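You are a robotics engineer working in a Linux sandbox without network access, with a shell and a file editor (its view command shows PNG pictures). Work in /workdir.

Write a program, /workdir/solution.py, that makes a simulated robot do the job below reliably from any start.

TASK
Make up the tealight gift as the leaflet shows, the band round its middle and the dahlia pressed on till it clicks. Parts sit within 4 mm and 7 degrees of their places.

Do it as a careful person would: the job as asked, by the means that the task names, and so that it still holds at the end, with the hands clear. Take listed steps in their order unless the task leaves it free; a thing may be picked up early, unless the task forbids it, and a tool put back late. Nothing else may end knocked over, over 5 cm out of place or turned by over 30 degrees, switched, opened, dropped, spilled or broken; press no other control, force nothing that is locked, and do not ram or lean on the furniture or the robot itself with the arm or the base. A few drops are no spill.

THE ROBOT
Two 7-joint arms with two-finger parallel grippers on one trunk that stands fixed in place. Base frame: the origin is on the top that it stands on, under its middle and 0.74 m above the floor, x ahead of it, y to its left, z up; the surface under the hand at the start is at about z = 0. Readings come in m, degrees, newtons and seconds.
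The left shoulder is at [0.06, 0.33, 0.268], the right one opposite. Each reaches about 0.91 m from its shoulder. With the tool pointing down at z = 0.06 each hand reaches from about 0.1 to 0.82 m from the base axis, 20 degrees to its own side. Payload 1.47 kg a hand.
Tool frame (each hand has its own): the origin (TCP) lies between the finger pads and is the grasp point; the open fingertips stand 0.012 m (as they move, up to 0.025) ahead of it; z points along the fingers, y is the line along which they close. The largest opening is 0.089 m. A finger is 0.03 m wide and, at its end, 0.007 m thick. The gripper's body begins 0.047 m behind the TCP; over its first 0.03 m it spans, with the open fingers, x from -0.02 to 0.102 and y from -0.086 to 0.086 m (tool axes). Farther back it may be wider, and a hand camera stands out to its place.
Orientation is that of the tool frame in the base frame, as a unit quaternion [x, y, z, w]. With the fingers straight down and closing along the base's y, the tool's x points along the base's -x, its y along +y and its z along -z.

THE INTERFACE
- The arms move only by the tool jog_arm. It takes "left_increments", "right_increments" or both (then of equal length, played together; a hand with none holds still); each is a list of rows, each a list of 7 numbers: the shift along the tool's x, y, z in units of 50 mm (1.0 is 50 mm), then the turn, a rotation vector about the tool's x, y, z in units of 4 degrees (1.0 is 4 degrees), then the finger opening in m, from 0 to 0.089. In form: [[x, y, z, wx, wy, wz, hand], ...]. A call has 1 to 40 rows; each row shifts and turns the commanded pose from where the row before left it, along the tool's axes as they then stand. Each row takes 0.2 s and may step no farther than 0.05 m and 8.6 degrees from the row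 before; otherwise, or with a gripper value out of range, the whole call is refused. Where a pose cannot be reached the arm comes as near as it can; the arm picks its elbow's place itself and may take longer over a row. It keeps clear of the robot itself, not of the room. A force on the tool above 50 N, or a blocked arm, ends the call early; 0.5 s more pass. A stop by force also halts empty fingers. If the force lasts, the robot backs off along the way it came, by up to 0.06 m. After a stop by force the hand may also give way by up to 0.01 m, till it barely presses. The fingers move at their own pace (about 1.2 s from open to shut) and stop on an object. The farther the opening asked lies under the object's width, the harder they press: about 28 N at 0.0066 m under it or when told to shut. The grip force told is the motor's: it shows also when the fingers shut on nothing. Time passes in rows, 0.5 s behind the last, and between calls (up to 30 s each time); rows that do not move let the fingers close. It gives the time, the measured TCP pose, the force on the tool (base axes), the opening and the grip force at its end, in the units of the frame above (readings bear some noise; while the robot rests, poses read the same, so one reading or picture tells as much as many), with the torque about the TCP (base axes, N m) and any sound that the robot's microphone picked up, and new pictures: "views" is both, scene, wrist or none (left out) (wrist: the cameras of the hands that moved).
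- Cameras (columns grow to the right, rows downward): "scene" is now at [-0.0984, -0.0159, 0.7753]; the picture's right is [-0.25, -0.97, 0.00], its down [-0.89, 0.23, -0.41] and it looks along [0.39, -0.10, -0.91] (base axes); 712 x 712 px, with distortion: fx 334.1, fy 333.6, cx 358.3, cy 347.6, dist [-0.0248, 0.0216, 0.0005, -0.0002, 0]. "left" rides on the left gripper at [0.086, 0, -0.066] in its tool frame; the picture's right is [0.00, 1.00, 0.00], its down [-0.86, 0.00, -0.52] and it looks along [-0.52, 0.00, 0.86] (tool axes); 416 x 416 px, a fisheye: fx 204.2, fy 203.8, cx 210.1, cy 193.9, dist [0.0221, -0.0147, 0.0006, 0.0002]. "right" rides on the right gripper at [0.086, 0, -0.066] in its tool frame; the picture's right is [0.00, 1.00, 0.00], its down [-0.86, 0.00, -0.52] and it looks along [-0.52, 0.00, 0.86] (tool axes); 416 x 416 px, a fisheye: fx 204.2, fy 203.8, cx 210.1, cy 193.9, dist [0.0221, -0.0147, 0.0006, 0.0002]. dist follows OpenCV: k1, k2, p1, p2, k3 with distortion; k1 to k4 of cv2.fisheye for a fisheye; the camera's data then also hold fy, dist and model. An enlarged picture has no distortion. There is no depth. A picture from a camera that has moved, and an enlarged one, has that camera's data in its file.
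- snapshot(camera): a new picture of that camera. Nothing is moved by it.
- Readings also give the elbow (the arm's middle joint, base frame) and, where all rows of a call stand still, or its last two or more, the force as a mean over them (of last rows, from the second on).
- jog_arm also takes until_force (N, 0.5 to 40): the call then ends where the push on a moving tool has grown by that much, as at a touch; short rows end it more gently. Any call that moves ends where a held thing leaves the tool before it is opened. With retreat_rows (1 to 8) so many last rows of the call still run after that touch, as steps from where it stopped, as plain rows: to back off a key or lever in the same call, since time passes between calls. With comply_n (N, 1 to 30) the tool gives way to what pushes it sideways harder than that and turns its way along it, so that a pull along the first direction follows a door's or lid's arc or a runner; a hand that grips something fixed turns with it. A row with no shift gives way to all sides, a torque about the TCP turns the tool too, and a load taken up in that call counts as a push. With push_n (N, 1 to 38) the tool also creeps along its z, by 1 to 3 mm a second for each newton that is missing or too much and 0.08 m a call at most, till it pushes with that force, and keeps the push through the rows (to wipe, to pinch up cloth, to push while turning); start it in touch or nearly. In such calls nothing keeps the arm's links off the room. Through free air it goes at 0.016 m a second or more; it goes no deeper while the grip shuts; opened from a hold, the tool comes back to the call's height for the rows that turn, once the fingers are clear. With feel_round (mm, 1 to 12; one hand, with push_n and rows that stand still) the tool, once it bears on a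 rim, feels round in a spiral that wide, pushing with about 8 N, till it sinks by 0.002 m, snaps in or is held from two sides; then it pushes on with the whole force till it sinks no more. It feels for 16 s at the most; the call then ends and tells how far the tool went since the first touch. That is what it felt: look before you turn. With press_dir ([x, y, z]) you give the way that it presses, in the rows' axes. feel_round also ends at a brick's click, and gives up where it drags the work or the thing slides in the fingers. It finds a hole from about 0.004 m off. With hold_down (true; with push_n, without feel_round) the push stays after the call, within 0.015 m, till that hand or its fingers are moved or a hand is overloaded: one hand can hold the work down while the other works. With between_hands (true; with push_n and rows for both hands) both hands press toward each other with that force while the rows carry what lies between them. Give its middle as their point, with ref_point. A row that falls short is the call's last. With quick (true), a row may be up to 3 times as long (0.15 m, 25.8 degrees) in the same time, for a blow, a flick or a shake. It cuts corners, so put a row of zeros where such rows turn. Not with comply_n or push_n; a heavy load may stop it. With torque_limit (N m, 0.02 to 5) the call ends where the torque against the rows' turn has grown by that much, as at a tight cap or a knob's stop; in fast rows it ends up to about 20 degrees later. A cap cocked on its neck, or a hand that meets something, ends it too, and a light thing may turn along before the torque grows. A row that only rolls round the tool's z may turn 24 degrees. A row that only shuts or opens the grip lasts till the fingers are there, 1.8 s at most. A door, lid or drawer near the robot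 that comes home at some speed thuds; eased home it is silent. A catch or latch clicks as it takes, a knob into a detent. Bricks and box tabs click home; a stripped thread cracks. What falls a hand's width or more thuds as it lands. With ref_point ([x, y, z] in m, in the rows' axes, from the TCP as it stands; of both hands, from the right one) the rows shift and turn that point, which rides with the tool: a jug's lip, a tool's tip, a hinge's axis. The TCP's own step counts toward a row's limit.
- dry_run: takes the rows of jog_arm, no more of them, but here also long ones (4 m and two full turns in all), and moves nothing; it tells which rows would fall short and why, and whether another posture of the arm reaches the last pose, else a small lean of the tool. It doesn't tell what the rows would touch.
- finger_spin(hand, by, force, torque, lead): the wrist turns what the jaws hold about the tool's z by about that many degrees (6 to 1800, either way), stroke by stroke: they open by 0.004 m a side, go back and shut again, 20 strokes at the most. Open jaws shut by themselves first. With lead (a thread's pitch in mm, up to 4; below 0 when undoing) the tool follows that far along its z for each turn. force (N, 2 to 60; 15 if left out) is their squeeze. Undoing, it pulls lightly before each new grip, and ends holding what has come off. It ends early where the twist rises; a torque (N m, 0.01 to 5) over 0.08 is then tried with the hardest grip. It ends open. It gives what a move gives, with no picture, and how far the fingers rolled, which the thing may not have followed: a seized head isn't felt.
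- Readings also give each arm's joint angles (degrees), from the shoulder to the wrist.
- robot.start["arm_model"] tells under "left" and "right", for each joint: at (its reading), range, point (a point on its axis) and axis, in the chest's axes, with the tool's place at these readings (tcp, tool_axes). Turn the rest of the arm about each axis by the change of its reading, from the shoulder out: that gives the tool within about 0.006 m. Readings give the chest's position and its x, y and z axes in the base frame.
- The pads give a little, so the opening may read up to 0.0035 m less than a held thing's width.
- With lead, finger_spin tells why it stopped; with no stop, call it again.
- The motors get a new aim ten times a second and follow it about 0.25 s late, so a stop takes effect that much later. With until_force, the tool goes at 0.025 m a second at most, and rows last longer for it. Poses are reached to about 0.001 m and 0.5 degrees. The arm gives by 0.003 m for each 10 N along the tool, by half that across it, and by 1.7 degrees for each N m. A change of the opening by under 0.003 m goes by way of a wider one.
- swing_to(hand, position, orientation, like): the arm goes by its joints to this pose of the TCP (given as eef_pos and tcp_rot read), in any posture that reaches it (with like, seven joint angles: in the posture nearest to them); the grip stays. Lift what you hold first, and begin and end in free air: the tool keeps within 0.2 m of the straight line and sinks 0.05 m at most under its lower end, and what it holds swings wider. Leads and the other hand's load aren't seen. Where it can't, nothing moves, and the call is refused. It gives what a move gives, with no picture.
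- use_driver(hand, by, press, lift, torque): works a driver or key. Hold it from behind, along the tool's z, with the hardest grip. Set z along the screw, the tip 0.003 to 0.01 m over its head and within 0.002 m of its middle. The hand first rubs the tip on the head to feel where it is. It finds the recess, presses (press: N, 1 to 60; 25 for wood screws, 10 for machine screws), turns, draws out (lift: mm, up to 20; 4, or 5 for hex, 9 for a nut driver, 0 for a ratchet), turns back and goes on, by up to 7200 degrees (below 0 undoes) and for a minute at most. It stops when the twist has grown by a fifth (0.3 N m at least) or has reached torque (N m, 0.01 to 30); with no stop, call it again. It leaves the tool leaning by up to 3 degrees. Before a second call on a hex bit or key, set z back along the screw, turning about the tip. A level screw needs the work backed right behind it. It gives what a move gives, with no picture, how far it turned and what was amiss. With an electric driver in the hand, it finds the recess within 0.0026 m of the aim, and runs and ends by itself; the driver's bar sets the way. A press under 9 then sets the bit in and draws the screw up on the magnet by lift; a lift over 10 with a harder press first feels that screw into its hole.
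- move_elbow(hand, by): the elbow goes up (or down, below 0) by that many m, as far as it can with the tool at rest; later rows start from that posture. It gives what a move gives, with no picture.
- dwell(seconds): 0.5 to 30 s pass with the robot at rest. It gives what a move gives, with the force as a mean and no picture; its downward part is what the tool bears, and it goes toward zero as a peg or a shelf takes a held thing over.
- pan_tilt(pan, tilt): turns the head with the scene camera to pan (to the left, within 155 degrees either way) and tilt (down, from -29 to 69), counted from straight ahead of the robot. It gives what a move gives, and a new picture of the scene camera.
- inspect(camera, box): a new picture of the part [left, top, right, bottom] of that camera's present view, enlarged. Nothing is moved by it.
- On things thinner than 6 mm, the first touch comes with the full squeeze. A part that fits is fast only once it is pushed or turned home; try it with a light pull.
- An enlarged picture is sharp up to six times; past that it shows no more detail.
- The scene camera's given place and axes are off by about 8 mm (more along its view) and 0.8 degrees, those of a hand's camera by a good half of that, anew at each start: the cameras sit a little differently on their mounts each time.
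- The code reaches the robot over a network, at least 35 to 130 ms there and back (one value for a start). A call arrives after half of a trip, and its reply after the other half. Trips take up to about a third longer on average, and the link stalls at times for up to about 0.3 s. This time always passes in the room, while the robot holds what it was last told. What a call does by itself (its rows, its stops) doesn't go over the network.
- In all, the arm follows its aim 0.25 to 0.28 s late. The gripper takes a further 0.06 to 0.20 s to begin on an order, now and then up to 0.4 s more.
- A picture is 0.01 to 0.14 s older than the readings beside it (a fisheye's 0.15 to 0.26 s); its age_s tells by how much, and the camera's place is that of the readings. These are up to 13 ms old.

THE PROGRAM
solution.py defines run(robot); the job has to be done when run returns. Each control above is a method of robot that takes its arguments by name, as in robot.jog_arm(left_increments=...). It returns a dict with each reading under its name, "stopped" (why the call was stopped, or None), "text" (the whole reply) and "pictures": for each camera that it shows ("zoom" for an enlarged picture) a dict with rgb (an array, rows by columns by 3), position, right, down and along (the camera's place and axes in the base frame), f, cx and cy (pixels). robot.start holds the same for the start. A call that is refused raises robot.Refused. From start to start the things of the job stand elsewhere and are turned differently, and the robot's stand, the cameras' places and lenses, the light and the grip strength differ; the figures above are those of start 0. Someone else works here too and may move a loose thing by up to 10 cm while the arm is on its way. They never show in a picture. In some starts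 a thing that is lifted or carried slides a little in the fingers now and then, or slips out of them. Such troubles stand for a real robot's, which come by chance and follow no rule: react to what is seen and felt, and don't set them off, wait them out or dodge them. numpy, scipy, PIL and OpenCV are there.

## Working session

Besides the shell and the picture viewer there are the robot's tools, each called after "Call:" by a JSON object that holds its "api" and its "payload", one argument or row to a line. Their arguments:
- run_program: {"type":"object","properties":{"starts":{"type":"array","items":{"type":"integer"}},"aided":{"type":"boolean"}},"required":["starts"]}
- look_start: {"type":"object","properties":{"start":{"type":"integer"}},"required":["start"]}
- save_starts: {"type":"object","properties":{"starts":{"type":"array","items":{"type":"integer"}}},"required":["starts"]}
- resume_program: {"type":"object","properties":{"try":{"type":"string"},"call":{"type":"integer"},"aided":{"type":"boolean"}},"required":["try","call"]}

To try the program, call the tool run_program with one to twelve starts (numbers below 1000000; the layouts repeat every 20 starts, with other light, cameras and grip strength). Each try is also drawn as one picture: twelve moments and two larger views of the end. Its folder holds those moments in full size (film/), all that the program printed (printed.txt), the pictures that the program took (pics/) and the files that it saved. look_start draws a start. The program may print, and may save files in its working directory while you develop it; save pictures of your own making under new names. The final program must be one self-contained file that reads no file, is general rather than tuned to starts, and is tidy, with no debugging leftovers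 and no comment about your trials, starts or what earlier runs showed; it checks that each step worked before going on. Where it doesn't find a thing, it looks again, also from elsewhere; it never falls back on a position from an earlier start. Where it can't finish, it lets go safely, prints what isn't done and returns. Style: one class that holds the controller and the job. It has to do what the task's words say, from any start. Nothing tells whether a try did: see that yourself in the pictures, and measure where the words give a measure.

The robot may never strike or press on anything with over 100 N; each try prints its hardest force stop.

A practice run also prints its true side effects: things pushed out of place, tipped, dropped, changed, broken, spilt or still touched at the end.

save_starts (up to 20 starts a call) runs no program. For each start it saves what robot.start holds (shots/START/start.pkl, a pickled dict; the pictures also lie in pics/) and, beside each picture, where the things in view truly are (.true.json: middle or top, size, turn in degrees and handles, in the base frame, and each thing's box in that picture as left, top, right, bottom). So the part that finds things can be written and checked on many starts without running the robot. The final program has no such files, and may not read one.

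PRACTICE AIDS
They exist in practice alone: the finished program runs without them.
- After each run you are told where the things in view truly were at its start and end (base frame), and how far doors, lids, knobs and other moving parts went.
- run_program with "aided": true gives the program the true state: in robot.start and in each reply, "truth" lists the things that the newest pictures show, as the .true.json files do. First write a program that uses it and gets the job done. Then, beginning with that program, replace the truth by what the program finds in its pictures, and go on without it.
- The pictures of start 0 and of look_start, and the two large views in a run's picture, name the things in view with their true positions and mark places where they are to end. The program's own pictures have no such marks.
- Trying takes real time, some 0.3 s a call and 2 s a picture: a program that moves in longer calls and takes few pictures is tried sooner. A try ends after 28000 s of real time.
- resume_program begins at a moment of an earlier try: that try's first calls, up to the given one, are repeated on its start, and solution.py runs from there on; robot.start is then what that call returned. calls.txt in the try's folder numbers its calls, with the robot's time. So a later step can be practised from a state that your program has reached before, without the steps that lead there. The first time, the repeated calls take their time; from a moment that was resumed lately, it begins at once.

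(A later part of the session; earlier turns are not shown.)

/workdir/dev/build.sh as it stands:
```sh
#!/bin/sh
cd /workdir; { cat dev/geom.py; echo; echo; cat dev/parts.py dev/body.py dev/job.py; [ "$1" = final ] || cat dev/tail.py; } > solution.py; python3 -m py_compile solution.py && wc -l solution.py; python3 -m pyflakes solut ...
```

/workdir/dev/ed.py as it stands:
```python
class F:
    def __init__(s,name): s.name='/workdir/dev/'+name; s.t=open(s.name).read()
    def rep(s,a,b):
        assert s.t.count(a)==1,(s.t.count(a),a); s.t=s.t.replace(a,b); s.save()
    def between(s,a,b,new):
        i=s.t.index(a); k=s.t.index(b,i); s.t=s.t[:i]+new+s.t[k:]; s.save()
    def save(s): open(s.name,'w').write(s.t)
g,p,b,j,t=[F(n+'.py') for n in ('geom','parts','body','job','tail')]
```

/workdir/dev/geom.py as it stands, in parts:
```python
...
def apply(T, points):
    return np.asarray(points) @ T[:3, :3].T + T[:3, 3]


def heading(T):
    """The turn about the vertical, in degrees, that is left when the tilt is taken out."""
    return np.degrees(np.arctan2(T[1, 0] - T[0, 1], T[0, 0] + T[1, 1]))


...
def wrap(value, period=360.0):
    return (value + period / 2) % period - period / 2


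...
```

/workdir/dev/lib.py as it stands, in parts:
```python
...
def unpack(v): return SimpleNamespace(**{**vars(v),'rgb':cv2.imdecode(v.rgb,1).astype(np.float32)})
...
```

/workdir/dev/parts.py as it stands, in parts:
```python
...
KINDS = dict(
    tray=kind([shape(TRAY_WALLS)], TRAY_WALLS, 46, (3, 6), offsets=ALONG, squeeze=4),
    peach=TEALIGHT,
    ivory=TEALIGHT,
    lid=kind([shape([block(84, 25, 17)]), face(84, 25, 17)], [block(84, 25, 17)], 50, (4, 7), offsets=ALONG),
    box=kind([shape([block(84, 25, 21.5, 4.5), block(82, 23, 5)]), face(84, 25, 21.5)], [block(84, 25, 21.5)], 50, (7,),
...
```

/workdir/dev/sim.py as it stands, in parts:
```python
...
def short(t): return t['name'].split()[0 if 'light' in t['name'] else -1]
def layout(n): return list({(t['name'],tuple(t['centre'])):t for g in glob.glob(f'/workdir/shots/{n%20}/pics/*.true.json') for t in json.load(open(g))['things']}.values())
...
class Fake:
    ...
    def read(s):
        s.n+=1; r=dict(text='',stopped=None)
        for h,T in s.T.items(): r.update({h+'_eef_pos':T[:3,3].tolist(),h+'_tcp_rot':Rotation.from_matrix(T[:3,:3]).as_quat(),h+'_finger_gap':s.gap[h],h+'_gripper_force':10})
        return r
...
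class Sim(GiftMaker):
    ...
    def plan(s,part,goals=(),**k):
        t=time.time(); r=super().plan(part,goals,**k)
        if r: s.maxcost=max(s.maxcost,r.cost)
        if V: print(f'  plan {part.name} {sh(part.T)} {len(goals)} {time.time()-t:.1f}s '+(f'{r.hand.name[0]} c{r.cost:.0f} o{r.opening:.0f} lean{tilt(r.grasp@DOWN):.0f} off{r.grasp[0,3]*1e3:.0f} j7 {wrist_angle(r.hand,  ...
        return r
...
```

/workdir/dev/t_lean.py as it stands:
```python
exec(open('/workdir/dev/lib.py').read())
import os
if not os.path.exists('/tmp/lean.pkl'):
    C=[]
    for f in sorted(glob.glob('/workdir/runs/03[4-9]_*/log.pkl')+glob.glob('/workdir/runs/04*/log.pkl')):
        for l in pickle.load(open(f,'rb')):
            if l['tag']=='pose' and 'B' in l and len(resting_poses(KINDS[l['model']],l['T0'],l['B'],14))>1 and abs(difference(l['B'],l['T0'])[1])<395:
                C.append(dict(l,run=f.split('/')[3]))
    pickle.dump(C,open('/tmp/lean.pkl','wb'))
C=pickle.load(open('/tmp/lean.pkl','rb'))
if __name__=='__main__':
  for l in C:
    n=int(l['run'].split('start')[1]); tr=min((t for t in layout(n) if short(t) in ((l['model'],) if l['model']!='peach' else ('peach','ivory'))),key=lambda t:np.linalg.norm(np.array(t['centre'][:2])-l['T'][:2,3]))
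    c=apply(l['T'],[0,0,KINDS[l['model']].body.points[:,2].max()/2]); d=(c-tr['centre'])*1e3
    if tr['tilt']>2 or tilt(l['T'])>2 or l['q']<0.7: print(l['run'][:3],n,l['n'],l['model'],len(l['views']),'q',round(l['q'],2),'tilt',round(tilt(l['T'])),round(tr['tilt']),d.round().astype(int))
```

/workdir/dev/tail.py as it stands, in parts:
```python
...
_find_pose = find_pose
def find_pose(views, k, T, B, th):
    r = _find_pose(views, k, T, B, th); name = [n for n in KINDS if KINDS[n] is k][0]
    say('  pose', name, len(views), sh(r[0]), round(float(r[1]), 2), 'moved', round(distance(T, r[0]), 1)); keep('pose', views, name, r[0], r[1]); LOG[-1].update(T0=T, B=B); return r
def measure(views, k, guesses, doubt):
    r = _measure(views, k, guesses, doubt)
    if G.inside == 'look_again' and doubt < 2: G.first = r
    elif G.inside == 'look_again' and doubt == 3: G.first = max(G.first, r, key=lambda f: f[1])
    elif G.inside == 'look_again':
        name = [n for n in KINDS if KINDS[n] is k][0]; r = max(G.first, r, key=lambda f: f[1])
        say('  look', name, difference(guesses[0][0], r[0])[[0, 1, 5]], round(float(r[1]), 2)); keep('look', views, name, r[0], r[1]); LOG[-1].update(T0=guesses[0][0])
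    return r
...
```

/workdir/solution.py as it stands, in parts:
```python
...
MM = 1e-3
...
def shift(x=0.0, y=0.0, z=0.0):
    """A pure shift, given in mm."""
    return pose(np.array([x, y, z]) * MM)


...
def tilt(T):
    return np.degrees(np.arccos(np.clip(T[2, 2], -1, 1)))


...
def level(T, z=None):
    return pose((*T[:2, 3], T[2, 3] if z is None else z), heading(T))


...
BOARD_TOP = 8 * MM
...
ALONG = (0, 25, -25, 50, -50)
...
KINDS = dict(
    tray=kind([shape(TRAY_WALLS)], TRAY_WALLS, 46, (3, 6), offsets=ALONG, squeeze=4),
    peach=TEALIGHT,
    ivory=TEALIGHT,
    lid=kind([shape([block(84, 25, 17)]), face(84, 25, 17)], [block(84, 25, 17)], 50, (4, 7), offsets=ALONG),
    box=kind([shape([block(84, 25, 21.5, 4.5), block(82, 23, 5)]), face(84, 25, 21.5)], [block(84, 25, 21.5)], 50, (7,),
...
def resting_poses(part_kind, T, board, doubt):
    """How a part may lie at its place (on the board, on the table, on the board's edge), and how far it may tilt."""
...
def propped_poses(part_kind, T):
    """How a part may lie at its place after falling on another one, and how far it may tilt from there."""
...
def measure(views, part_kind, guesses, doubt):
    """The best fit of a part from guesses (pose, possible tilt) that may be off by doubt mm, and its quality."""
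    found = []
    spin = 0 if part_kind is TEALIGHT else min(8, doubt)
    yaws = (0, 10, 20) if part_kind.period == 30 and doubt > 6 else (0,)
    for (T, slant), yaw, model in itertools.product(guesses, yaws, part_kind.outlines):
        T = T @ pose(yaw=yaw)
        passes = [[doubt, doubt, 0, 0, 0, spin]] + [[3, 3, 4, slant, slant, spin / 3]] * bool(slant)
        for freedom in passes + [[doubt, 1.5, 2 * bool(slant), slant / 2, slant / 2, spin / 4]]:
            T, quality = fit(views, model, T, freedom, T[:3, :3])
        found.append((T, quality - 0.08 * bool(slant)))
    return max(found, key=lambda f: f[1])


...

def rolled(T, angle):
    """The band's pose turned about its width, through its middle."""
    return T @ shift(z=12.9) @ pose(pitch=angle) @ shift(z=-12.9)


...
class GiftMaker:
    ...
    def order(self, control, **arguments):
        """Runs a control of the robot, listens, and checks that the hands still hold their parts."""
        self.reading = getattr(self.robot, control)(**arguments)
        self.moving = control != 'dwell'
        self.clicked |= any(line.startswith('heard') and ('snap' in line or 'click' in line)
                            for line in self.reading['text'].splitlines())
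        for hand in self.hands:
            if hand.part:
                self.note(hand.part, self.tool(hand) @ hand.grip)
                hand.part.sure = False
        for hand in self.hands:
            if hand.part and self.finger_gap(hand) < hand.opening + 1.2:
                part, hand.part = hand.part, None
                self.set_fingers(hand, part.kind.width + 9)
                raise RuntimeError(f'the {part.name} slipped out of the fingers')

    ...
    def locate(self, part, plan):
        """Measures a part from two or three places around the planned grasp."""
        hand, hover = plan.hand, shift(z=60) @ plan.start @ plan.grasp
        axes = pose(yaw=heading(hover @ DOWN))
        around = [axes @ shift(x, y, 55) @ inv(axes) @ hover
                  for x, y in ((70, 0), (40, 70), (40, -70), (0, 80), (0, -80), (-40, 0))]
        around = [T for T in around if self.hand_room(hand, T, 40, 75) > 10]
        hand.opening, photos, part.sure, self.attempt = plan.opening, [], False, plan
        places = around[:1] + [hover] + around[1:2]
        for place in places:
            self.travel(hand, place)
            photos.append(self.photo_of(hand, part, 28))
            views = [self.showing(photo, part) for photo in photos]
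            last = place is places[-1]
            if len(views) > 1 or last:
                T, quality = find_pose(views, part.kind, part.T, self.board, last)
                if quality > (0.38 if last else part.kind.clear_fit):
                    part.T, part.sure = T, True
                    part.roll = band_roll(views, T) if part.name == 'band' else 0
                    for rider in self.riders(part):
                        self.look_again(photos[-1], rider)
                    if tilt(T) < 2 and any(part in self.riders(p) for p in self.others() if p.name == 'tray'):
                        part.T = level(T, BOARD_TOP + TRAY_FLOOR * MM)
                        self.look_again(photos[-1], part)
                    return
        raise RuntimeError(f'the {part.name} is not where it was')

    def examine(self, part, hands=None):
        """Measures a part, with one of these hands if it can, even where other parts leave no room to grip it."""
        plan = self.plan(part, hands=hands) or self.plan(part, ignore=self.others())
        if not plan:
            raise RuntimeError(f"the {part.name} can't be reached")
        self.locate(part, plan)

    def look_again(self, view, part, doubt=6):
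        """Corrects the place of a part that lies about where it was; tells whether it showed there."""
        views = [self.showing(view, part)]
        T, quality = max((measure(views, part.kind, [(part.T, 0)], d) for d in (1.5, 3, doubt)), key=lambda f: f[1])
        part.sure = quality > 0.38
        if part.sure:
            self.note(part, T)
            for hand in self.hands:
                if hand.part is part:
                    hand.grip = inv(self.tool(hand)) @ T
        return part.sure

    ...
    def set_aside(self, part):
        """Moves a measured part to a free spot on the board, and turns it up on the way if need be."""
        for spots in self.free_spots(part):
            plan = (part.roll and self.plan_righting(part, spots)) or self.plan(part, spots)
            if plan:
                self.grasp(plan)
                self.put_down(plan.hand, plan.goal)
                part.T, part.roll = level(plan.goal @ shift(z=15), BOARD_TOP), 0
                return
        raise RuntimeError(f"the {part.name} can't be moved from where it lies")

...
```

```bash
cd /workdir; cat dev/geom.py | sed -n 1,350p
```

```text
"""Makes up the tealight gift: tray, peach and ivory tealights, lid, band and dahlia.

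Poses are 4 x 4 matrices in metres. Plain numbers for sizes, shifts and tolerances are in mm and degrees.
"""
import heapq
import itertools
from functools import cache
from types import SimpleNamespace

import cv2
import numpy as np
from scipy.ndimage import gaussian_filter1d, grey_opening, maximum_filter1d
from scipy.optimize import least_squares
from scipy.spatial import ConvexHull
from scipy.spatial.transform import Rotation

MM = 1e-3


# ---------------------------------------------------------------- poses

def pose(p=(0, 0, 0), yaw=0.0, pitch=0.0, roll=0.0):
    T = np.eye(4)
    T[:3, :3] = Rotation.from_euler('ZYX', [yaw, pitch, roll], degrees=True).as_matrix()
    T[:3, 3] = p
    return T


def shift(x=0.0, y=0.0, z=0.0):
    """A pure shift, given in mm."""
    return pose(np.array([x, y, z]) * MM)


def motion(d):
    """The pose made of a shift d[:3] and a rotation vector d[3:]."""
    T = pose(d[:3])
    T[:3, :3] = Rotation.from_rotvec(d[3:]).as_matrix()
    return T


def difference(a, b):
    """Where b lies in the frame of a: a shift in mm and a rotation vector in degrees."""
    T = inv(a) @ b
    return np.append(T[:3, 3] / MM, Rotation.from_matrix(T[:3, :3]).as_rotvec(degrees=True))


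def inv(T):
    return np.linalg.inv(T)


def apply(T, points):
    return np.asarray(points) @ T[:3, :3].T + T[:3, 3]


def heading(T):
    """The turn about the vertical, in degrees, that is left when the tilt is taken out."""
    return np.degrees(np.arctan2(T[1, 0] - T[0, 1], T[0, 0] + T[1, 1]))


def tilt(T):
    return np.degrees(np.arccos(np.clip(T[2, 2], -1, 1)))


def distance(a, b):
    """The horizontal distance between two poses."""
    return np.linalg.norm(a[:2, 3] - b[:2, 3]) / MM


def level(T, z=None):
    return pose((*T[:2, 3], T[2, 3] if z is None else z), heading(T))


def wrap(value, period=360.0):
    return (value + period / 2) % period - period / 2


# ---------------------------------------------------------------- shapes (given in mm)

def corners(xs, ys, zs):
    return np.array(list(itertools.product(xs, ys, zs)), float)


def ring(radius, z, n=24):
    a = np.arange(n) * 2 * np.pi / n
    return np.column_stack([radius * np.cos(a), radius * np.sin(a), np.full(n, z)])


def along_edges(segments, spacing):
    """Points with their tangents, spread along line segments."""
    out = []
    for a, b in segments:
        length = np.linalg.norm(b - a)
        n = max(1, round(length / spacing))
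        out += [[*(a + (b - a) * (k + 0.5) / n), *((b - a) / length)] for k in range(n)]
    return np.array(out).reshape(-1, 6)


def planes_of(points):
    return np.unique(ConvexHull(points).equations.round(7), axis=0)


def shape(solids=(), loops=(), spacing=2.0, striped=False):
    """A model made of convex solids, seen by their outline, and of loops with plain ground on their right."""
    solids = [s * MM for s in solids]
    segments = []
    for points in solids:
        hull = ConvexHull(points)
        for i, neighbours in enumerate(hull.neighbors):
            for k, j in enumerate(neighbours):
                if j > i and hull.equations[i, :3] @ hull.equations[j, :3] < 0.999:
                    segments.append(points[np.delete(hull.simplices[i], k)])
    rims = [pair for loop in loops for pair in zip(loop * MM, np.roll(loop, -1, axis=0) * MM)]
    points, edges = np.vstack(solids + [loop * MM for loop in loops]), along_edges(segments, spacing * MM)
    return SimpleNamespace(solids=[planes_of(s) for s in solids], edges=edges, rims=along_edges(rims, spacing * MM),
                           points=points, wire=np.vstack([points, edges[:, :3]]), striped=striped)


def solids_at(model, T):
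    return [planes @ inv(T) for planes in model.solids]


def bottom(model, T):
    return apply(T, model.points)[:, 2].min() / MM


def gap(a, Ta, b, Tb):
    """About how far apart two placed shapes are (below 0 where they overlap)."""
    T = inv(Tb) @ Ta
    return min((planes[:, :3] @ points.T + planes[:, 3:]).max(0).min()
               for model, points in ((b, apply(T, a.wire)), (a, apply(inv(T), b.wire))) for planes in model.solids) / MM


def crosses(solids, eye, points, limit=np.inf):
    """Which rays from the eye through the points meet a solid (limit 1: before the point)."""
    hit = np.zeros(len(points), bool)
    for planes in solids:
        slope = (points - eye) @ planes[:, :3].T
        t = -(planes[:, :3] @ eye + planes[:, 3]) / np.where(slope == 0, 1e-12, slope)
        enter, leave = np.where(slope < 0, t, 0).max(1), np.where(slope >= 0, t, np.inf).min(1)
        hit |= (enter < leave) & (enter < limit)
    return hit


# ---------------------------------------------------------------- pictures

def camera_pose(picture):
    T = pose(picture['position'])
    T[:3, :3] = Rotation.from_matrix(np.column_stack([picture[k] for k in ('right', 'down', 'along')])).as_matrix()
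    return T


def make_view(picture, T, blockers=()):
    """An enlarged picture with its camera's pose and the solids that hide parts of it."""
    return SimpleNamespace(rgb=picture['rgb'].astype(np.float32), f=picture['f'],
                           c=np.array([picture['cx'], picture['cy']]), T=T, blockers=list(blockers))


def project(view, points):
    q = apply(inv(view.T), points)
    return view.f * q[..., :2] / np.maximum(q[..., 2:], MM) + view.c


def on_plane(view, uv, z):
    rays = np.column_stack([(uv - view.c) / view.f, np.ones(len(uv))]) @ view.T[:3, :3].T
    return view.T[:3, 3] + rays * ((z - view.T[2, 3]) / rays[:, 2:])


def sample(view, uv):
    uv = uv.astype(np.float32)
    return cv2.remap(view.rgb, uv[..., 0], uv[..., 1], cv2.INTER_CUBIC, borderMode=cv2.BORDER_REPLICATE)


# ---------------------------------------------------------------- fitting a model to the edges in pictures

def outline(view, model, T):
    """The model's visible outline: points, their pixels, and the pixels per mm outward."""
    eye = apply(inv(T), view.T[:3, 3])
    samples = np.vstack([model.edges, model.rims])
    P, tangent = samples[:, :3], samples[:, 3:]
    out = np.cross(tangent, eye - P)
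    keep = np.linalg.norm(out, axis=1) > 0.25 * np.linalg.norm(eye - P, axis=1)
    out /= np.linalg.norm(out, axis=1, keepdims=True) + 1e-12
    n = len(model.edges)
    front, back = (crosses(model.solids, eye, P[:n] + s * 0.01 * MM * out[:n]) for s in (1, -1))
    keep[:n] &= front != back
    out[:n][front] *= -1
    P, out, tangent = P[keep], out[keep], tangent[keep]
    uv = project(view, apply(T, P))
    along = project(view, apply(T, P + MM * tangent)) - uv
    normal = along[:, ::-1] * [1, -1] / np.linalg.norm(along, axis=1, keepdims=True)
    scale = ((project(view, apply(T, P + MM * out)) - uv) * normal).sum(1)
    keep = ((uv > 4) & (uv < np.array(view.rgb.shape[1::-1]) - 5)).all(1)
    for step in (0, 1.5 * MM):
        keep &= ~crosses(view.blockers, view.T[:3, 3], apply(T, P + step * out), 1.0)
    return P[keep], uv[keep], (normal * scale[:, None])[keep]


def edge_scores(view, uv, outward, reach, striped):
    """Searches across the outline for colour steps with plain ground beyond them; thin lines count only if striped.

    Gives the offsets tried (mm), and for each point and offset the step's exact place and its score.
    """
    size = np.linalg.norm(outward, axis=1)
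    ds = 0.5 / np.median(size)
    s = np.arange(-np.ceil(reach / ds) - 4, np.ceil((reach + 3.5) / ds) + 9) * ds
    sideways = (outward[:, ::-1] * [1, -1] / size[:, None])[:, None]
    line = uv[:, None] + s[:, None] * outward[:, None]
    colour = np.mean([sample(view, line + k * sideways) for k in (-1, 0, 1)], axis=0)
    if not striped:
        colour = grey_opening(colour, size=(1, 2 * int(0.5 / ds + 1.5) + 1, 1))
    step = np.linalg.norm(gaussian_filter1d(colour, 1.5, axis=1, order=1, mode='nearest'), axis=2)
    sharp = step / (step + 6)
    half = int(1.5 / ds)
    beyond = np.roll(maximum_filter1d(sharp, 2 * half + 1, axis=1), -(half + 6), axis=1)
    before, after = np.roll(step, 1, 1), np.roll(step, -1, 1)
    peak = (step >= before) & (step > after) & (abs(s) <= reach)
    where = s + ds * np.clip((before - after) / np.minimum(2 * (before - 2 * step + after), -1e-6), -0.5, 0.5)
    return s, where, np.where(peak, sharp * (1.1 - beyond), 0)


def shifted(T, axes, d):
    """T shifted along the given axes and turned about its own origin."""
    out = T.copy()
    out[:3, 3] += axes @ d[:3]
    out[:3, :3] = Rotation.from_rotvec(axes @ d[3:]).as_matrix() @ T[:3, :3]
    return out


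def observe(views, model, T, axes, reach):
    """For each view: how the outline moves with the six pose changes, and the edges near it."""
    out = []
    for view in views:
        P, uv, outward = outline(view, model, T)
        if len(P) >= 3:
            moved = [project(view, apply(shifted(T, axes, d * 1e-5), P)) for d in np.eye(6)]
            J = np.stack([((m - uv) * outward).sum(1) / (outward ** 2).sum(1) / 1e-5 for m in moved], 1)
            out.append((J, *edge_scores(view, uv, outward, reach, model.striped)))
    return out


def fit(views, model, T, freedom, axes=np.eye(3), reach=3.0, tolerance=0.5):
    """Refines a pose that may be off by freedom (mm and degrees, along and about the axes).

    Gives the pose and the share of the outline that lies on edges, in the worse of the first two axes;
    an outline that is nearly all hidden counts for little.
    """
    bound = np.maximum(freedom, 0.01) * np.repeat([MM, np.pi / 180], 3)
    seen = observe(views, model, T, axes, 0.5)
    if not seen:
        return T, 0.0
    effect = np.abs(np.vstack([o[0] for o in seen])).max(0) * bound
    widest = np.argsort(effect)[-3:]
    tries = np.array(list(itertools.product(*[
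        np.linspace(-b, b, 2 * min(int(e / 0.7), 8) + 1) if k in widest and e > 0.7 else [0]
        for k, (b, e) in enumerate(zip(bound, effect))])))
    votes = 0
    for J, s, _, score in observe(views, model, T, axes, np.linalg.norm(effect[widest]) + 1):
        width = max(0.5, effect.max() / 16) / (s[1] - s[0])
        soft = gaussian_filter1d(maximum_filter1d(score, int(2 * width) + 1, axis=1), width / 2, axis=1)
        index = np.clip(np.rint((tries @ J.T - s[0]) / (s[1] - s[0])).astype(int), 0, len(s) - 1)
        votes = votes + soft[np.arange(len(J)), index].sum(1)
    total = tries[np.argmax(votes)]
    T = shifted(T, axes, total)
    last = 1.7 * tolerance
    # Blur makes bright things look larger. Where the height is known, that is a seventh unknown.
    stiffness = 4 / np.append(bound, (0.01 if freedom[2] else 0.2) * MM) ** 2
    for reach in (*np.geomspace(reach, last, 2 + int(2 * np.log2(reach / last))), last):
        seen = observe(views, model, T, axes, reach)
        if not seen:
            return T, 0.0
        J = np.pad(np.vstack([o[0] for o in seen]), ((0, 0), (0, 1)), constant_values=1 / MM)
        best = [(score * np.exp(-(s / reach) ** 2)).argmax(1)[:, None] for _, s, _, score in seen]
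        offset, weight = (np.concatenate([np.take_along_axis(o[k], b, 1)[:, 0] for o, b in zip(seen, best)])
                          for k in (2, 3))
        weight = np.where(weight > 0.15, weight, 0)
        d = np.zeros(7)
        for _ in range(6):
            w = weight / (1 + ((offset - J @ d) / (reach / 4)) ** 2) / tolerance ** 2
            d = np.linalg.solve(J.T @ (J * w[:, None]) + np.diag(stiffness),
                                J.T @ (w * offset) - stiffness * np.append(total, 0))
        total = total + d[:6]
        T = shifted(T, axes, d[:6])
    agree = np.minimum(weight / 0.4, 1) * (abs(offset - J @ d) < tolerance)
    shown = min(1, len(J) / (20 * len(views)))
    return T, shown * min(agree @ J[:, k] ** 2 / ((J[:, k] ** 2).sum() + 1) for k in (0, 1))


# ---------------------------------------------------------------- a hand camera's mount, from the board's grid

BOARD_TOP = 8 * MM
GRID = 20 * MM


def grid_marks(rgb):
    """Pixels on thin bright lines over plain ground, with the lines' directions."""
    grey = rgb.mean(2)
    smooth = cv2.GaussianBlur(np.log(grey + 10), (0, 0), 1.0)
    gx, gy = (cv2.Sobel(smooth, -1, i, 1 - i, ksize=1) / 2 for i in (1, 0))
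    xx, yy = (cv2.Sobel(smooth, -1, i, 2 - i, ksize=1) for i in (2, 0))
    xy = cv2.Sobel(smooth, -1, 1, 1, ksize=3) / 4
    bend = (xx + yy) / 2 - np.hypot((xx - yy) / 2, xy)
    angle = 0.5 * np.arctan2(-2 * xy, yy - xx)
    normal = np.dstack([np.cos(angle), np.sin(angle)])
    to_crest = normal * (-(gx * normal[..., 0] + gy * normal[..., 1]) / np.minimum(bend, -1e-6))[..., None]
    ground, kernel = cv2.medianBlur(grey.astype(np.uint8), 5), np.ones((11, 11))
    plain = cv2.dilate(ground, kernel) < 1.15 * cv2.erode(ground, kernel) + 3
    found = (bend < -0.006) & (abs(to_crest) < 0.5).all(2) & plain
    return (np.argwhere(found)[:, ::-1] + to_crest[found])[::2], (normal[found][:, ::-1] * [1, -1])[::2]


def pose_over_grid(view):
    """The camera's pose in axes that follow the grid, up to whole squares, and how many marks agree."""
    uv, tangent = grid_marks(view.rgb)
    if len(uv) < 100:
        return view.T, 0
    d = (on_plane(view, uv + tangent, BOARD_TOP) - on_plane(view, uv, BOARD_TOP))[:, :2] @ [1, 1j]
    turn = -np.angle((d ** 4 / abs(d) ** 4).sum()) / 4
    d = d * np.exp(1j * turn)
    straight = abs(np.sin(2 * np.angle(d))) < 0.25
    uv, axis = uv[straight], (abs(d.real) > abs(d.imag))[straight].astype(int)

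    def across(x):
        moved = SimpleNamespace(f=view.f, c=view.c, T=shifted(view.T, np.eye(3), x))
        return on_plane(moved, uv, BOARD_TOP)[np.arange(len(uv)), axis]

    x = np.array([0, 0, 0, 0, 0, turn])
    waves = np.exp(2j * np.pi * across(x) / GRID)
    x[:2] = [-np.angle(waves[axis == k].sum()) * GRID / (2 * np.pi) for k in (0, 1)]
    for scale in (3, 1, 0.3, 0.1):
        x = least_squares(lambda x: wrap(across(x), GRID) / MM, x, loss='cauchy', f_scale=scale, x_scale=MM).x
    agree = abs(wrap(across(x), GRID)) < 0.3 * MM
    return shifted(view.T, np.eye(3), x), min(agree[axis == k].sum() for k in (0, 1))


def mount_error(pairs):
    """The camera's error on its mount, from pairs of told and seen poses; with the misfit of each (mm)."""
    def misfit(x):
        out = []
        for told, seen in pairs:
            T = pose((x[6], x[7], 0), np.degrees(x[8])) @ told @ motion(x[:6])
            off = T[:3, 3] - seen[:3, 3]
            out += [*wrap(off[:2], GRID) / MM, off[2] / MM, *3 * difference(seen, T)[3:]]
        return np.append(out, x[:6] / np.repeat([0.03, 0.1], 3))

    turn = np.radians(np.median([heading(seen @ inv(told)) for told, seen in pairs]))
    best = min((least_squares(misfit, [0, 0, 0, 0, 0, 0, dx, dy, turn], x_scale=MM, loss='soft_l1', f_scale=0.3)
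                for dx, dy in itertools.product(np.arange(3) * GRID / 3, repeat=2)), key=lambda r: r.cost)
    return motion(best.x[:6]), best.fun[:-6].reshape(-1, 6)
```

```bash
cd /workdir; cat > /tmp/e.py <<'EOF'
exec(open('/workdir/dev/ed.py').read())
p.between("def find_pose(", "def rolled(", '''def find_pose(views, part_kind, start, board, thorough):
    """A part's pose near start, resting as usual or, if thorough, also propped up on something; with its quality."""
    def resting(these, T, doubt):
        places = [T @ shift(x) for x in ((0, 22, -22) if doubt > 4 and part_kind.offsets is ALONG else (0,))]
        guesses = [guess for U in places for guess in resting_poses(part_kind, U, board, doubt)]
        return measure(these, part_kind, guesses + [(level(T, z), 0) for z in raised], doubt)

    raised = [start[2, 3]] if start[2, 3] > BOARD_TOP + MM else []
    T, quality = resting(views, resting(views[:1], start, 14)[0], 4)
    if thorough and quality < part_kind.clear_fit:
        T, quality = best_of([(T, quality), resting(views, start, 14)])
    if thorough and quality < part_kind.clear_fit:
        U, other = measure(views, part_kind, list(propped_poses(part_kind, start)), 14)
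        if other > quality + 0.1:
            flat = abs(U[2, 3] - BOARD_TOP) < 3 * MM and tilt(U) < 2.5 and not raised
            return level(U, BOARD_TOP) if flat else U, other
    return T, quality


''')
p.rep("    return max(found, key=lambda f: f[1])\n", "    return best_of(found)\n")
p.rep("def measure(views,", '''def best_of(fits):
    return max(fits, key=lambda found: found[1])


def measure(views,''')
p.rep("46, (3, 6), offsets", "46, (3, 6, 9), offsets")
p.rep("50, (4, 7), offsets", "50, (4, 7, 9.5), offsets")
j.rep("T, quality = max((measure(views, part.kind, [(part.T, 0)], d) for d in (1.5, 3, doubt)), key=lambda f: f[1])",
      "T, quality = best_of(measure(views, part.kind, [(part.T, 0)], d) for d in (1.5, 3, doubt))")
j.rep("hand.opening, photos, part.sure, self.attempt = plan.opening, [], False, plan",
      "hand.opening, photos, fits, part.sure, self.attempt = plan.opening, [], [], False, plan")
j.rep("""                T, quality = find_pose(views, part.kind, part.T, self.board, last)
""", """                fits.append(find_pose(views, part.kind, part.T, self.board, last))
                T, quality = best_of(fits)
""")
j.rep("""        raise RuntimeError(f"the {part.name} can't be moved from where it lies")""",
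"""        part.sure = False
        raise RuntimeError(f"the {part.name} can't be moved from where it lies")""")
j.rep("""            if not plan:
                raise RuntimeError(f"the {part.name} can't be reached")
            part = plan.part""", """            if not plan:
                part.sure = False
                raise RuntimeError(f"the {part.name} can't be reached")
            part = plan.part""")
EOF
python3 /tmp/e.py; dev/build.sh; awk 'length>120' solution.py | head; cat dev/tail.py | grep -n "find_pose" ; cat dev/sim.py | head -70
```

```text
1622 solution.py
                        print(G.n, name, h[0], len(k.get(h + '_increments', [])), np.array(r[h + '_eef_pos']) * 1e3, Rotation.from_matrix(Rotation.from_quat(r[h + '_tcp_rot']).as_matrix() @ DOWN[:3, :3]).as_euler('ZYX', degrees=True), 'F', r[h + '_ft_force'], 'g', round(r[h + '_finger_gap'] * 1e3, 1), r[h + '_gripper_force'], np.round(r[h + '_joint angles']).astype(int), 'STOP' * bool(r['stopped']), file=TR, flush=True)
                extra = [l[:170] for l in r['text'].split('\n') if not l.startswith(('left_', 'right_', 't:', 'chest', 'head')) and 'joints allow' not in l and 'as was asked' not in l]
                if extra or F > 9: say('   !', name, extra, round(F, 1), [np.round(r[h + '_joint angles']).astype(int) for h in ('left', 'right')])
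    LOG.append(dict(tag=tag, n=G.n, views=[SimpleNamespace(**{**vars(v), 'rgb': cv2.imencode('.webp', v.rgb.astype(np.uint8), [cv2.IMWRITE_WEBP_QUALITY, 97])[1]}) for v in views], model=model, T=T, q=q))
    say('  pose', name, len(views), sh(r[0]), round(float(r[1]), 2), 'moved', round(distance(T, r[0]), 1)); keep('pose', views, name, r[0], r[1]); LOG[-1].update(T0=T, B=B); return r
        say('  look', name, difference(guesses[0][0], r[0])[[0, 1, 5]], round(float(r[1]), 2)); keep('look', views, name, r[0], r[1]); LOG[-1].update(T0=guesses[0][0])
        say('  grip', name, difference(T, r[0]), round(float(r[1]), 2)); keep('grip', views, name, r[0], r[1]); LOG[-1].update(T0=T)
    return f' plan {part.name} {len(goals)} {t:.1f}s ' + (f'{r.hand.name[0]} c{r.cost:.0f} o{r.opening:.0f} lean{tilt(r.grasp@DOWN):.0f} off{r.grasp[0,3]*1e3:.0f} j7 {wrist_angle(r.hand, r.start@r.grasp):.0f}' + (f' -> {sh(r.goal)}' if goals else '') if r else 'NONE')
for n in ('look_again', 'check_grip', 'locate', 'assemble', 'carry', 'go', 'order', 'move_together', 'thread', 'centre_band', 'confirm', 'set_aside', 'hold', 'fetch'): spy(n)
spy('grasp', lambda r, t, plan, *a: f' held {plan.part.name} gap {G.finger_gap(plan.hand):.1f} {G.reading[plan.hand.name+"_gripper_force"]}N')
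31:_find_pose = find_pose
32:def find_pose(views, k, T, B, th):
33:    r = _find_pose(views, k, T, B, th); name = [n for n in KINDS if KINDS[n] is k][0]
"""offline logic harness: python3 dev/sim.py first last [jitter] [-v]"""
import sys,glob,json,time
for f in ('geom','parts','body','job'): exec(open(f'/workdir/dev/{f}.py').read())
np.set_printoptions(precision=1,suppress=True,linewidth=170)
def sh(T): return f'{T[:3,3]*1e3} y{heading(T):.0f} t{tilt(T):.0f}'
def short(t): return t['name'].split()[0 if 'light' in t['name'] else -1]
def layout(n): return list({(t['name'],tuple(t['centre'])):t for g in glob.glob(f'/workdir/shots/{n%20}/pics/*.true.json') for t in json.load(open(g))['things']}.values())
V='-v' in sys.argv
class Fake:
    class Refused(Exception): pass
    def __init__(s):
        s.T={h:pose((0.3,0.43*k,0.45),180)@DOWN for h,k in (('left',1),('right',-1))}; s.gap={h:0.08 for h in s.T}; s.n=0; s.start=s.read()
    def read(s):
        s.n+=1; r=dict(text='',stopped=None)
        for h,T in s.T.items(): r.update({h+'_eef_pos':T[:3,3].tolist(),h+'_tcp_rot':Rotation.from_matrix(T[:3,:3]).as_quat(),h+'_finger_gap':s.gap[h],h+'_gripper_force':10})
        return r
    def jog_arm(s,until_force=None,push_n=None,press_dir=None,**k):
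        for key,rows in k.items():
            h=key.split('_')[0]
            for r in rows: s.T[h]=s.T[h]@motion(np.array(r[:6])*np.repeat([0.05,np.radians(4)],3))
            s.gap[h]=r[6]
            for w,q in ((46,4),(37.6,5),(50,5),(50,6),(54.6,5),(39.8,5)):
                if abs(r[6]*1e3-(w-q))<1e-6: s.gap[h]=w*MM
        return s.read()
    def swing_to(s,hand,position,orientation,like):
        s.T[hand]=pose(position); s.T[hand][:3,:3]=Rotation.from_quat(orientation).as_matrix(); return s.read()
    def dwell(s,seconds): return s.read()
class Sim(GiftMaker):
    def setup(s,n,rng,jit):
        L=layout(n); B=[t for t in L if short(t)=='board'][0]
        s.board=pose((*B['centre'][:2],BOARD_TOP),B['yaw']+90); s.scene_error=np.eye(4)
        s.true={}; s.asides=0; s.maxcost=0; s.rng=rng
        for t in L:
            p=next((p for p in s.parts if p.name==short(t) and p.T is None),None)
            if not p: continue
            T=pose((*t['centre'][:2],BOARD_TOP),t['yaw']); roll=0
            if t['tilt']>60: roll=90; T=shift(z=-8)@T
            elif t['tilt']>2:
                U=resting_poses(p.kind,T,s.board,10)[-2][0]; ax=np.cross([0,0,1],U[:3,2]); ax/=np.linalg.norm(ax)
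                h=p.kind.body.points[:,2].max()/2; C=pose(np.array(t['centre'])+rng.normal(0,[1e-3,1e-3,5e-4]))
                T=C@motion(np.append([0,0,0],ax*np.radians(t['tilt']+rng.normal(0,1.2))))@pose(yaw=t['yaw'] if 'light' not in t['name'] else 0)@pose((0,0,-h))
            elif t['foot_top_z'][0]<0.002: T=shift(z=-8)@T
            p.T=T; s.true[id(p)]=(T,roll)
        for p in list(rng.permutation(s.parts))[:jit]:
            for _ in range(100):
                a=rng.uniform(0,7); d=rng.uniform(40,100); T=shift(d*np.cos(a),d*np.sin(a))@level(p.T,BOARD_TOP)@pose(yaw=rng.uniform(-20,20))
                if (abs(difference(s.board,T)[:2])<(150,375)).all() and s.room(p.kind.body,T,p)>8: p.T=T; s.true[id(p)]=(T,0); break
        for p in s.parts: p.T=shift(*rng.normal(0,3,2))@level(p.T,BOARD_TOP)
    def survey(s): pass
    def release(s,hand,*a):
        if hand.part and hand.part.name=='box': s.reach=getattr(s,'reach',[])
        return super().release(hand,*a)
    def move_together(s,goals,**k):
        for h,T in goals:
            if h.part and h.part.name=='box': s.worst=max(getattr(s,'worst',0),strain(h,T))
        return super().move_together(goals,**k)
    def photo_of(s,*a): return None
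    def showing(s,*a): return None
    def check_grip(s,h): pass
    def look_again(s,view,part,doubt=6): part.sure=True; return True
    def lower(s,hand,goal,*a):
        s.move(hand,goal@inv(hand.grip)); s.clicked=hand.part.name=='dahlia'; return True
    def set_aside(s,part):
        s.asides+=1; roll=part.roll; super().set_aside(part)
        if roll and tilt(s.attempt.goal)<10: s.true[id(part)]=(part.T,roll*(1 if 1 else -1))
    def locate(s,part,plan):
        global find_pose,band_roll
        T,roll=s.true.pop(id(part),(part.T,part.roll))
        find_pose=lambda *a:(T,1); band_roll=lambda *a:roll
        try: return super().locate(part,plan)
```

```bash
cd /workdir; (timeout 550 python3 dev/sim.py 0 19 -q > /tmp/s0.txt 2>&1 &) ; timeout 550 python3 dev/sim.py 20 69 4 -q > /tmp/s1.txt 2>&1; tail -25 /tmp/s0.txt | cut -c1-150; echo ---; tail -8 /tmp/s1.txt | cut -c1-150; sed -n 70,100p dev/sim.py
```

```text
---
        try: return super().locate(part,plan)
        except RuntimeError: s.true[id(part)]=(T,roll); raise
    def plan(s,part,goals=(),**k):
        t=time.time(); r=super().plan(part,goals,**k)
        if r: s.maxcost=max(s.maxcost,r.cost)
        if V: print(f'  plan {part.name} {sh(part.T)} {len(goals)} {time.time()-t:.1f}s '+(f'{r.hand.name[0]} c{r.cost:.0f} o{r.opening:.0f} lean{tilt(r.grasp@DOWN):.0f} off{r.grasp[0,3]*1e3:.0f} j7 {wrist_angle(r.hand, r.start@r.grasp):.0f}'+(f' -> {sh(r.goal)}' if goals else '') if r else 'NONE'))
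        return r
    def next_step(s):
        if time.time()-t>100: raise KeyboardInterrupt
        r=super().next_step()
        if V: print('STEP',r and r[0])
        return r
import io,contextlib
args=[int(a) for a in sys.argv[1:] if a[0]!='-']
for n in range(args[0],args[1]+1):
    G=Sim(Fake()); G.setup(n,np.random.default_rng(n),args[2] if len(args)>2 else 0); t=time.time(); o=io.StringIO()
    with contextlib.redirect_stdout(sys.stdout if V else o): 
        try: G.make_gift()
        except KeyboardInterrupt: print('TIMEOUT')
    L=o.getvalue().splitlines()
    if L!=['The gift is made up.'] or '-q' not in sys.argv: print(n,f'{time.time()-t:.0f}s calls',G.robot.n,'asides',G.asides,'maxcost',round(G.maxcost),'strain',np.round(getattr(G,'worst',0)),'board y',round(G.board[1,3]*1e3),'' if L==['The gift is made up.'] else list(dict.fromkeys(L)),flush=True)
```

```bash
cd /workdir; pgrep -f dev/sim.py; cat /tmp/s0.txt; cat > /tmp/t3.py <<'EOF'
__name__='x'
exec(open('/workdir/dev/t_lean.py').read())
import time
def err(l,T):
    n=int(l['run'].split('start')[1]); tr=min((t for t in layout(n) if short(t)==l['model']),key=lambda t:np.linalg.norm(np.array(t['centre'][:2])-T[:2,3]))
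    c=apply(T,[0,0,KINDS[l['model']].body.points[:,2].max()/2]); return f"t{tilt(T):.0f}/{tr['tilt']:.0f} y{wrap(heading(T)-tr['yaw'],KINDS[l['model']].period):.0f} {((c-tr['centre'])*1e3).round().astype(int)}"
for l in C:
    if l['model'] in('tray','lid','dahlia') and l['q']<0.62 and len(l['views'])==3:
        V=[unpack(v) for v in l['views']]; k=KINDS[l['model']]; t=time.time()
        T,q=find_pose(V,k,l['T0'],l['B'],True); print(l['run'],l['model'],f"old {l['q']:.2f} {err(l,l['T'])} new {q:.2f} {err(l,T)} {time.time()-t:.0f}s",flush=True)
EOF
timeout 500 python3 /tmp/t3.py
```

```text
037_start42 tray old 0.41 t0/7 y0 [ 1 -2  0] new 0.42 t0/7 y0 [ 1 -2  0] 19s
039_start82 tray old 0.40 t8/7 y0 [0 0 1] new 0.40 t8/7 y0 [0 0 1] 22s
040_start102 tray old 0.43 t6/7 y0 [0 1 1] new 0.42 t6/7 y0 [0 1 1] 19s
040_start104 dahlia old 0.37 t22/30 y13 [-2  2  2] new 0.62 t28/30 y-13 [-1  0  0] 4s
041_start142 tray old 0.52 t7/7 y1 [-1  0  4] new 0.52 t7/7 y1 [-1  0  4] 20s
042_start153 lid old 0.38 t0/17 y-2 [-24   5  -8] new 0.58 t10/17 y2 [-27  -1  -4] 37s
```

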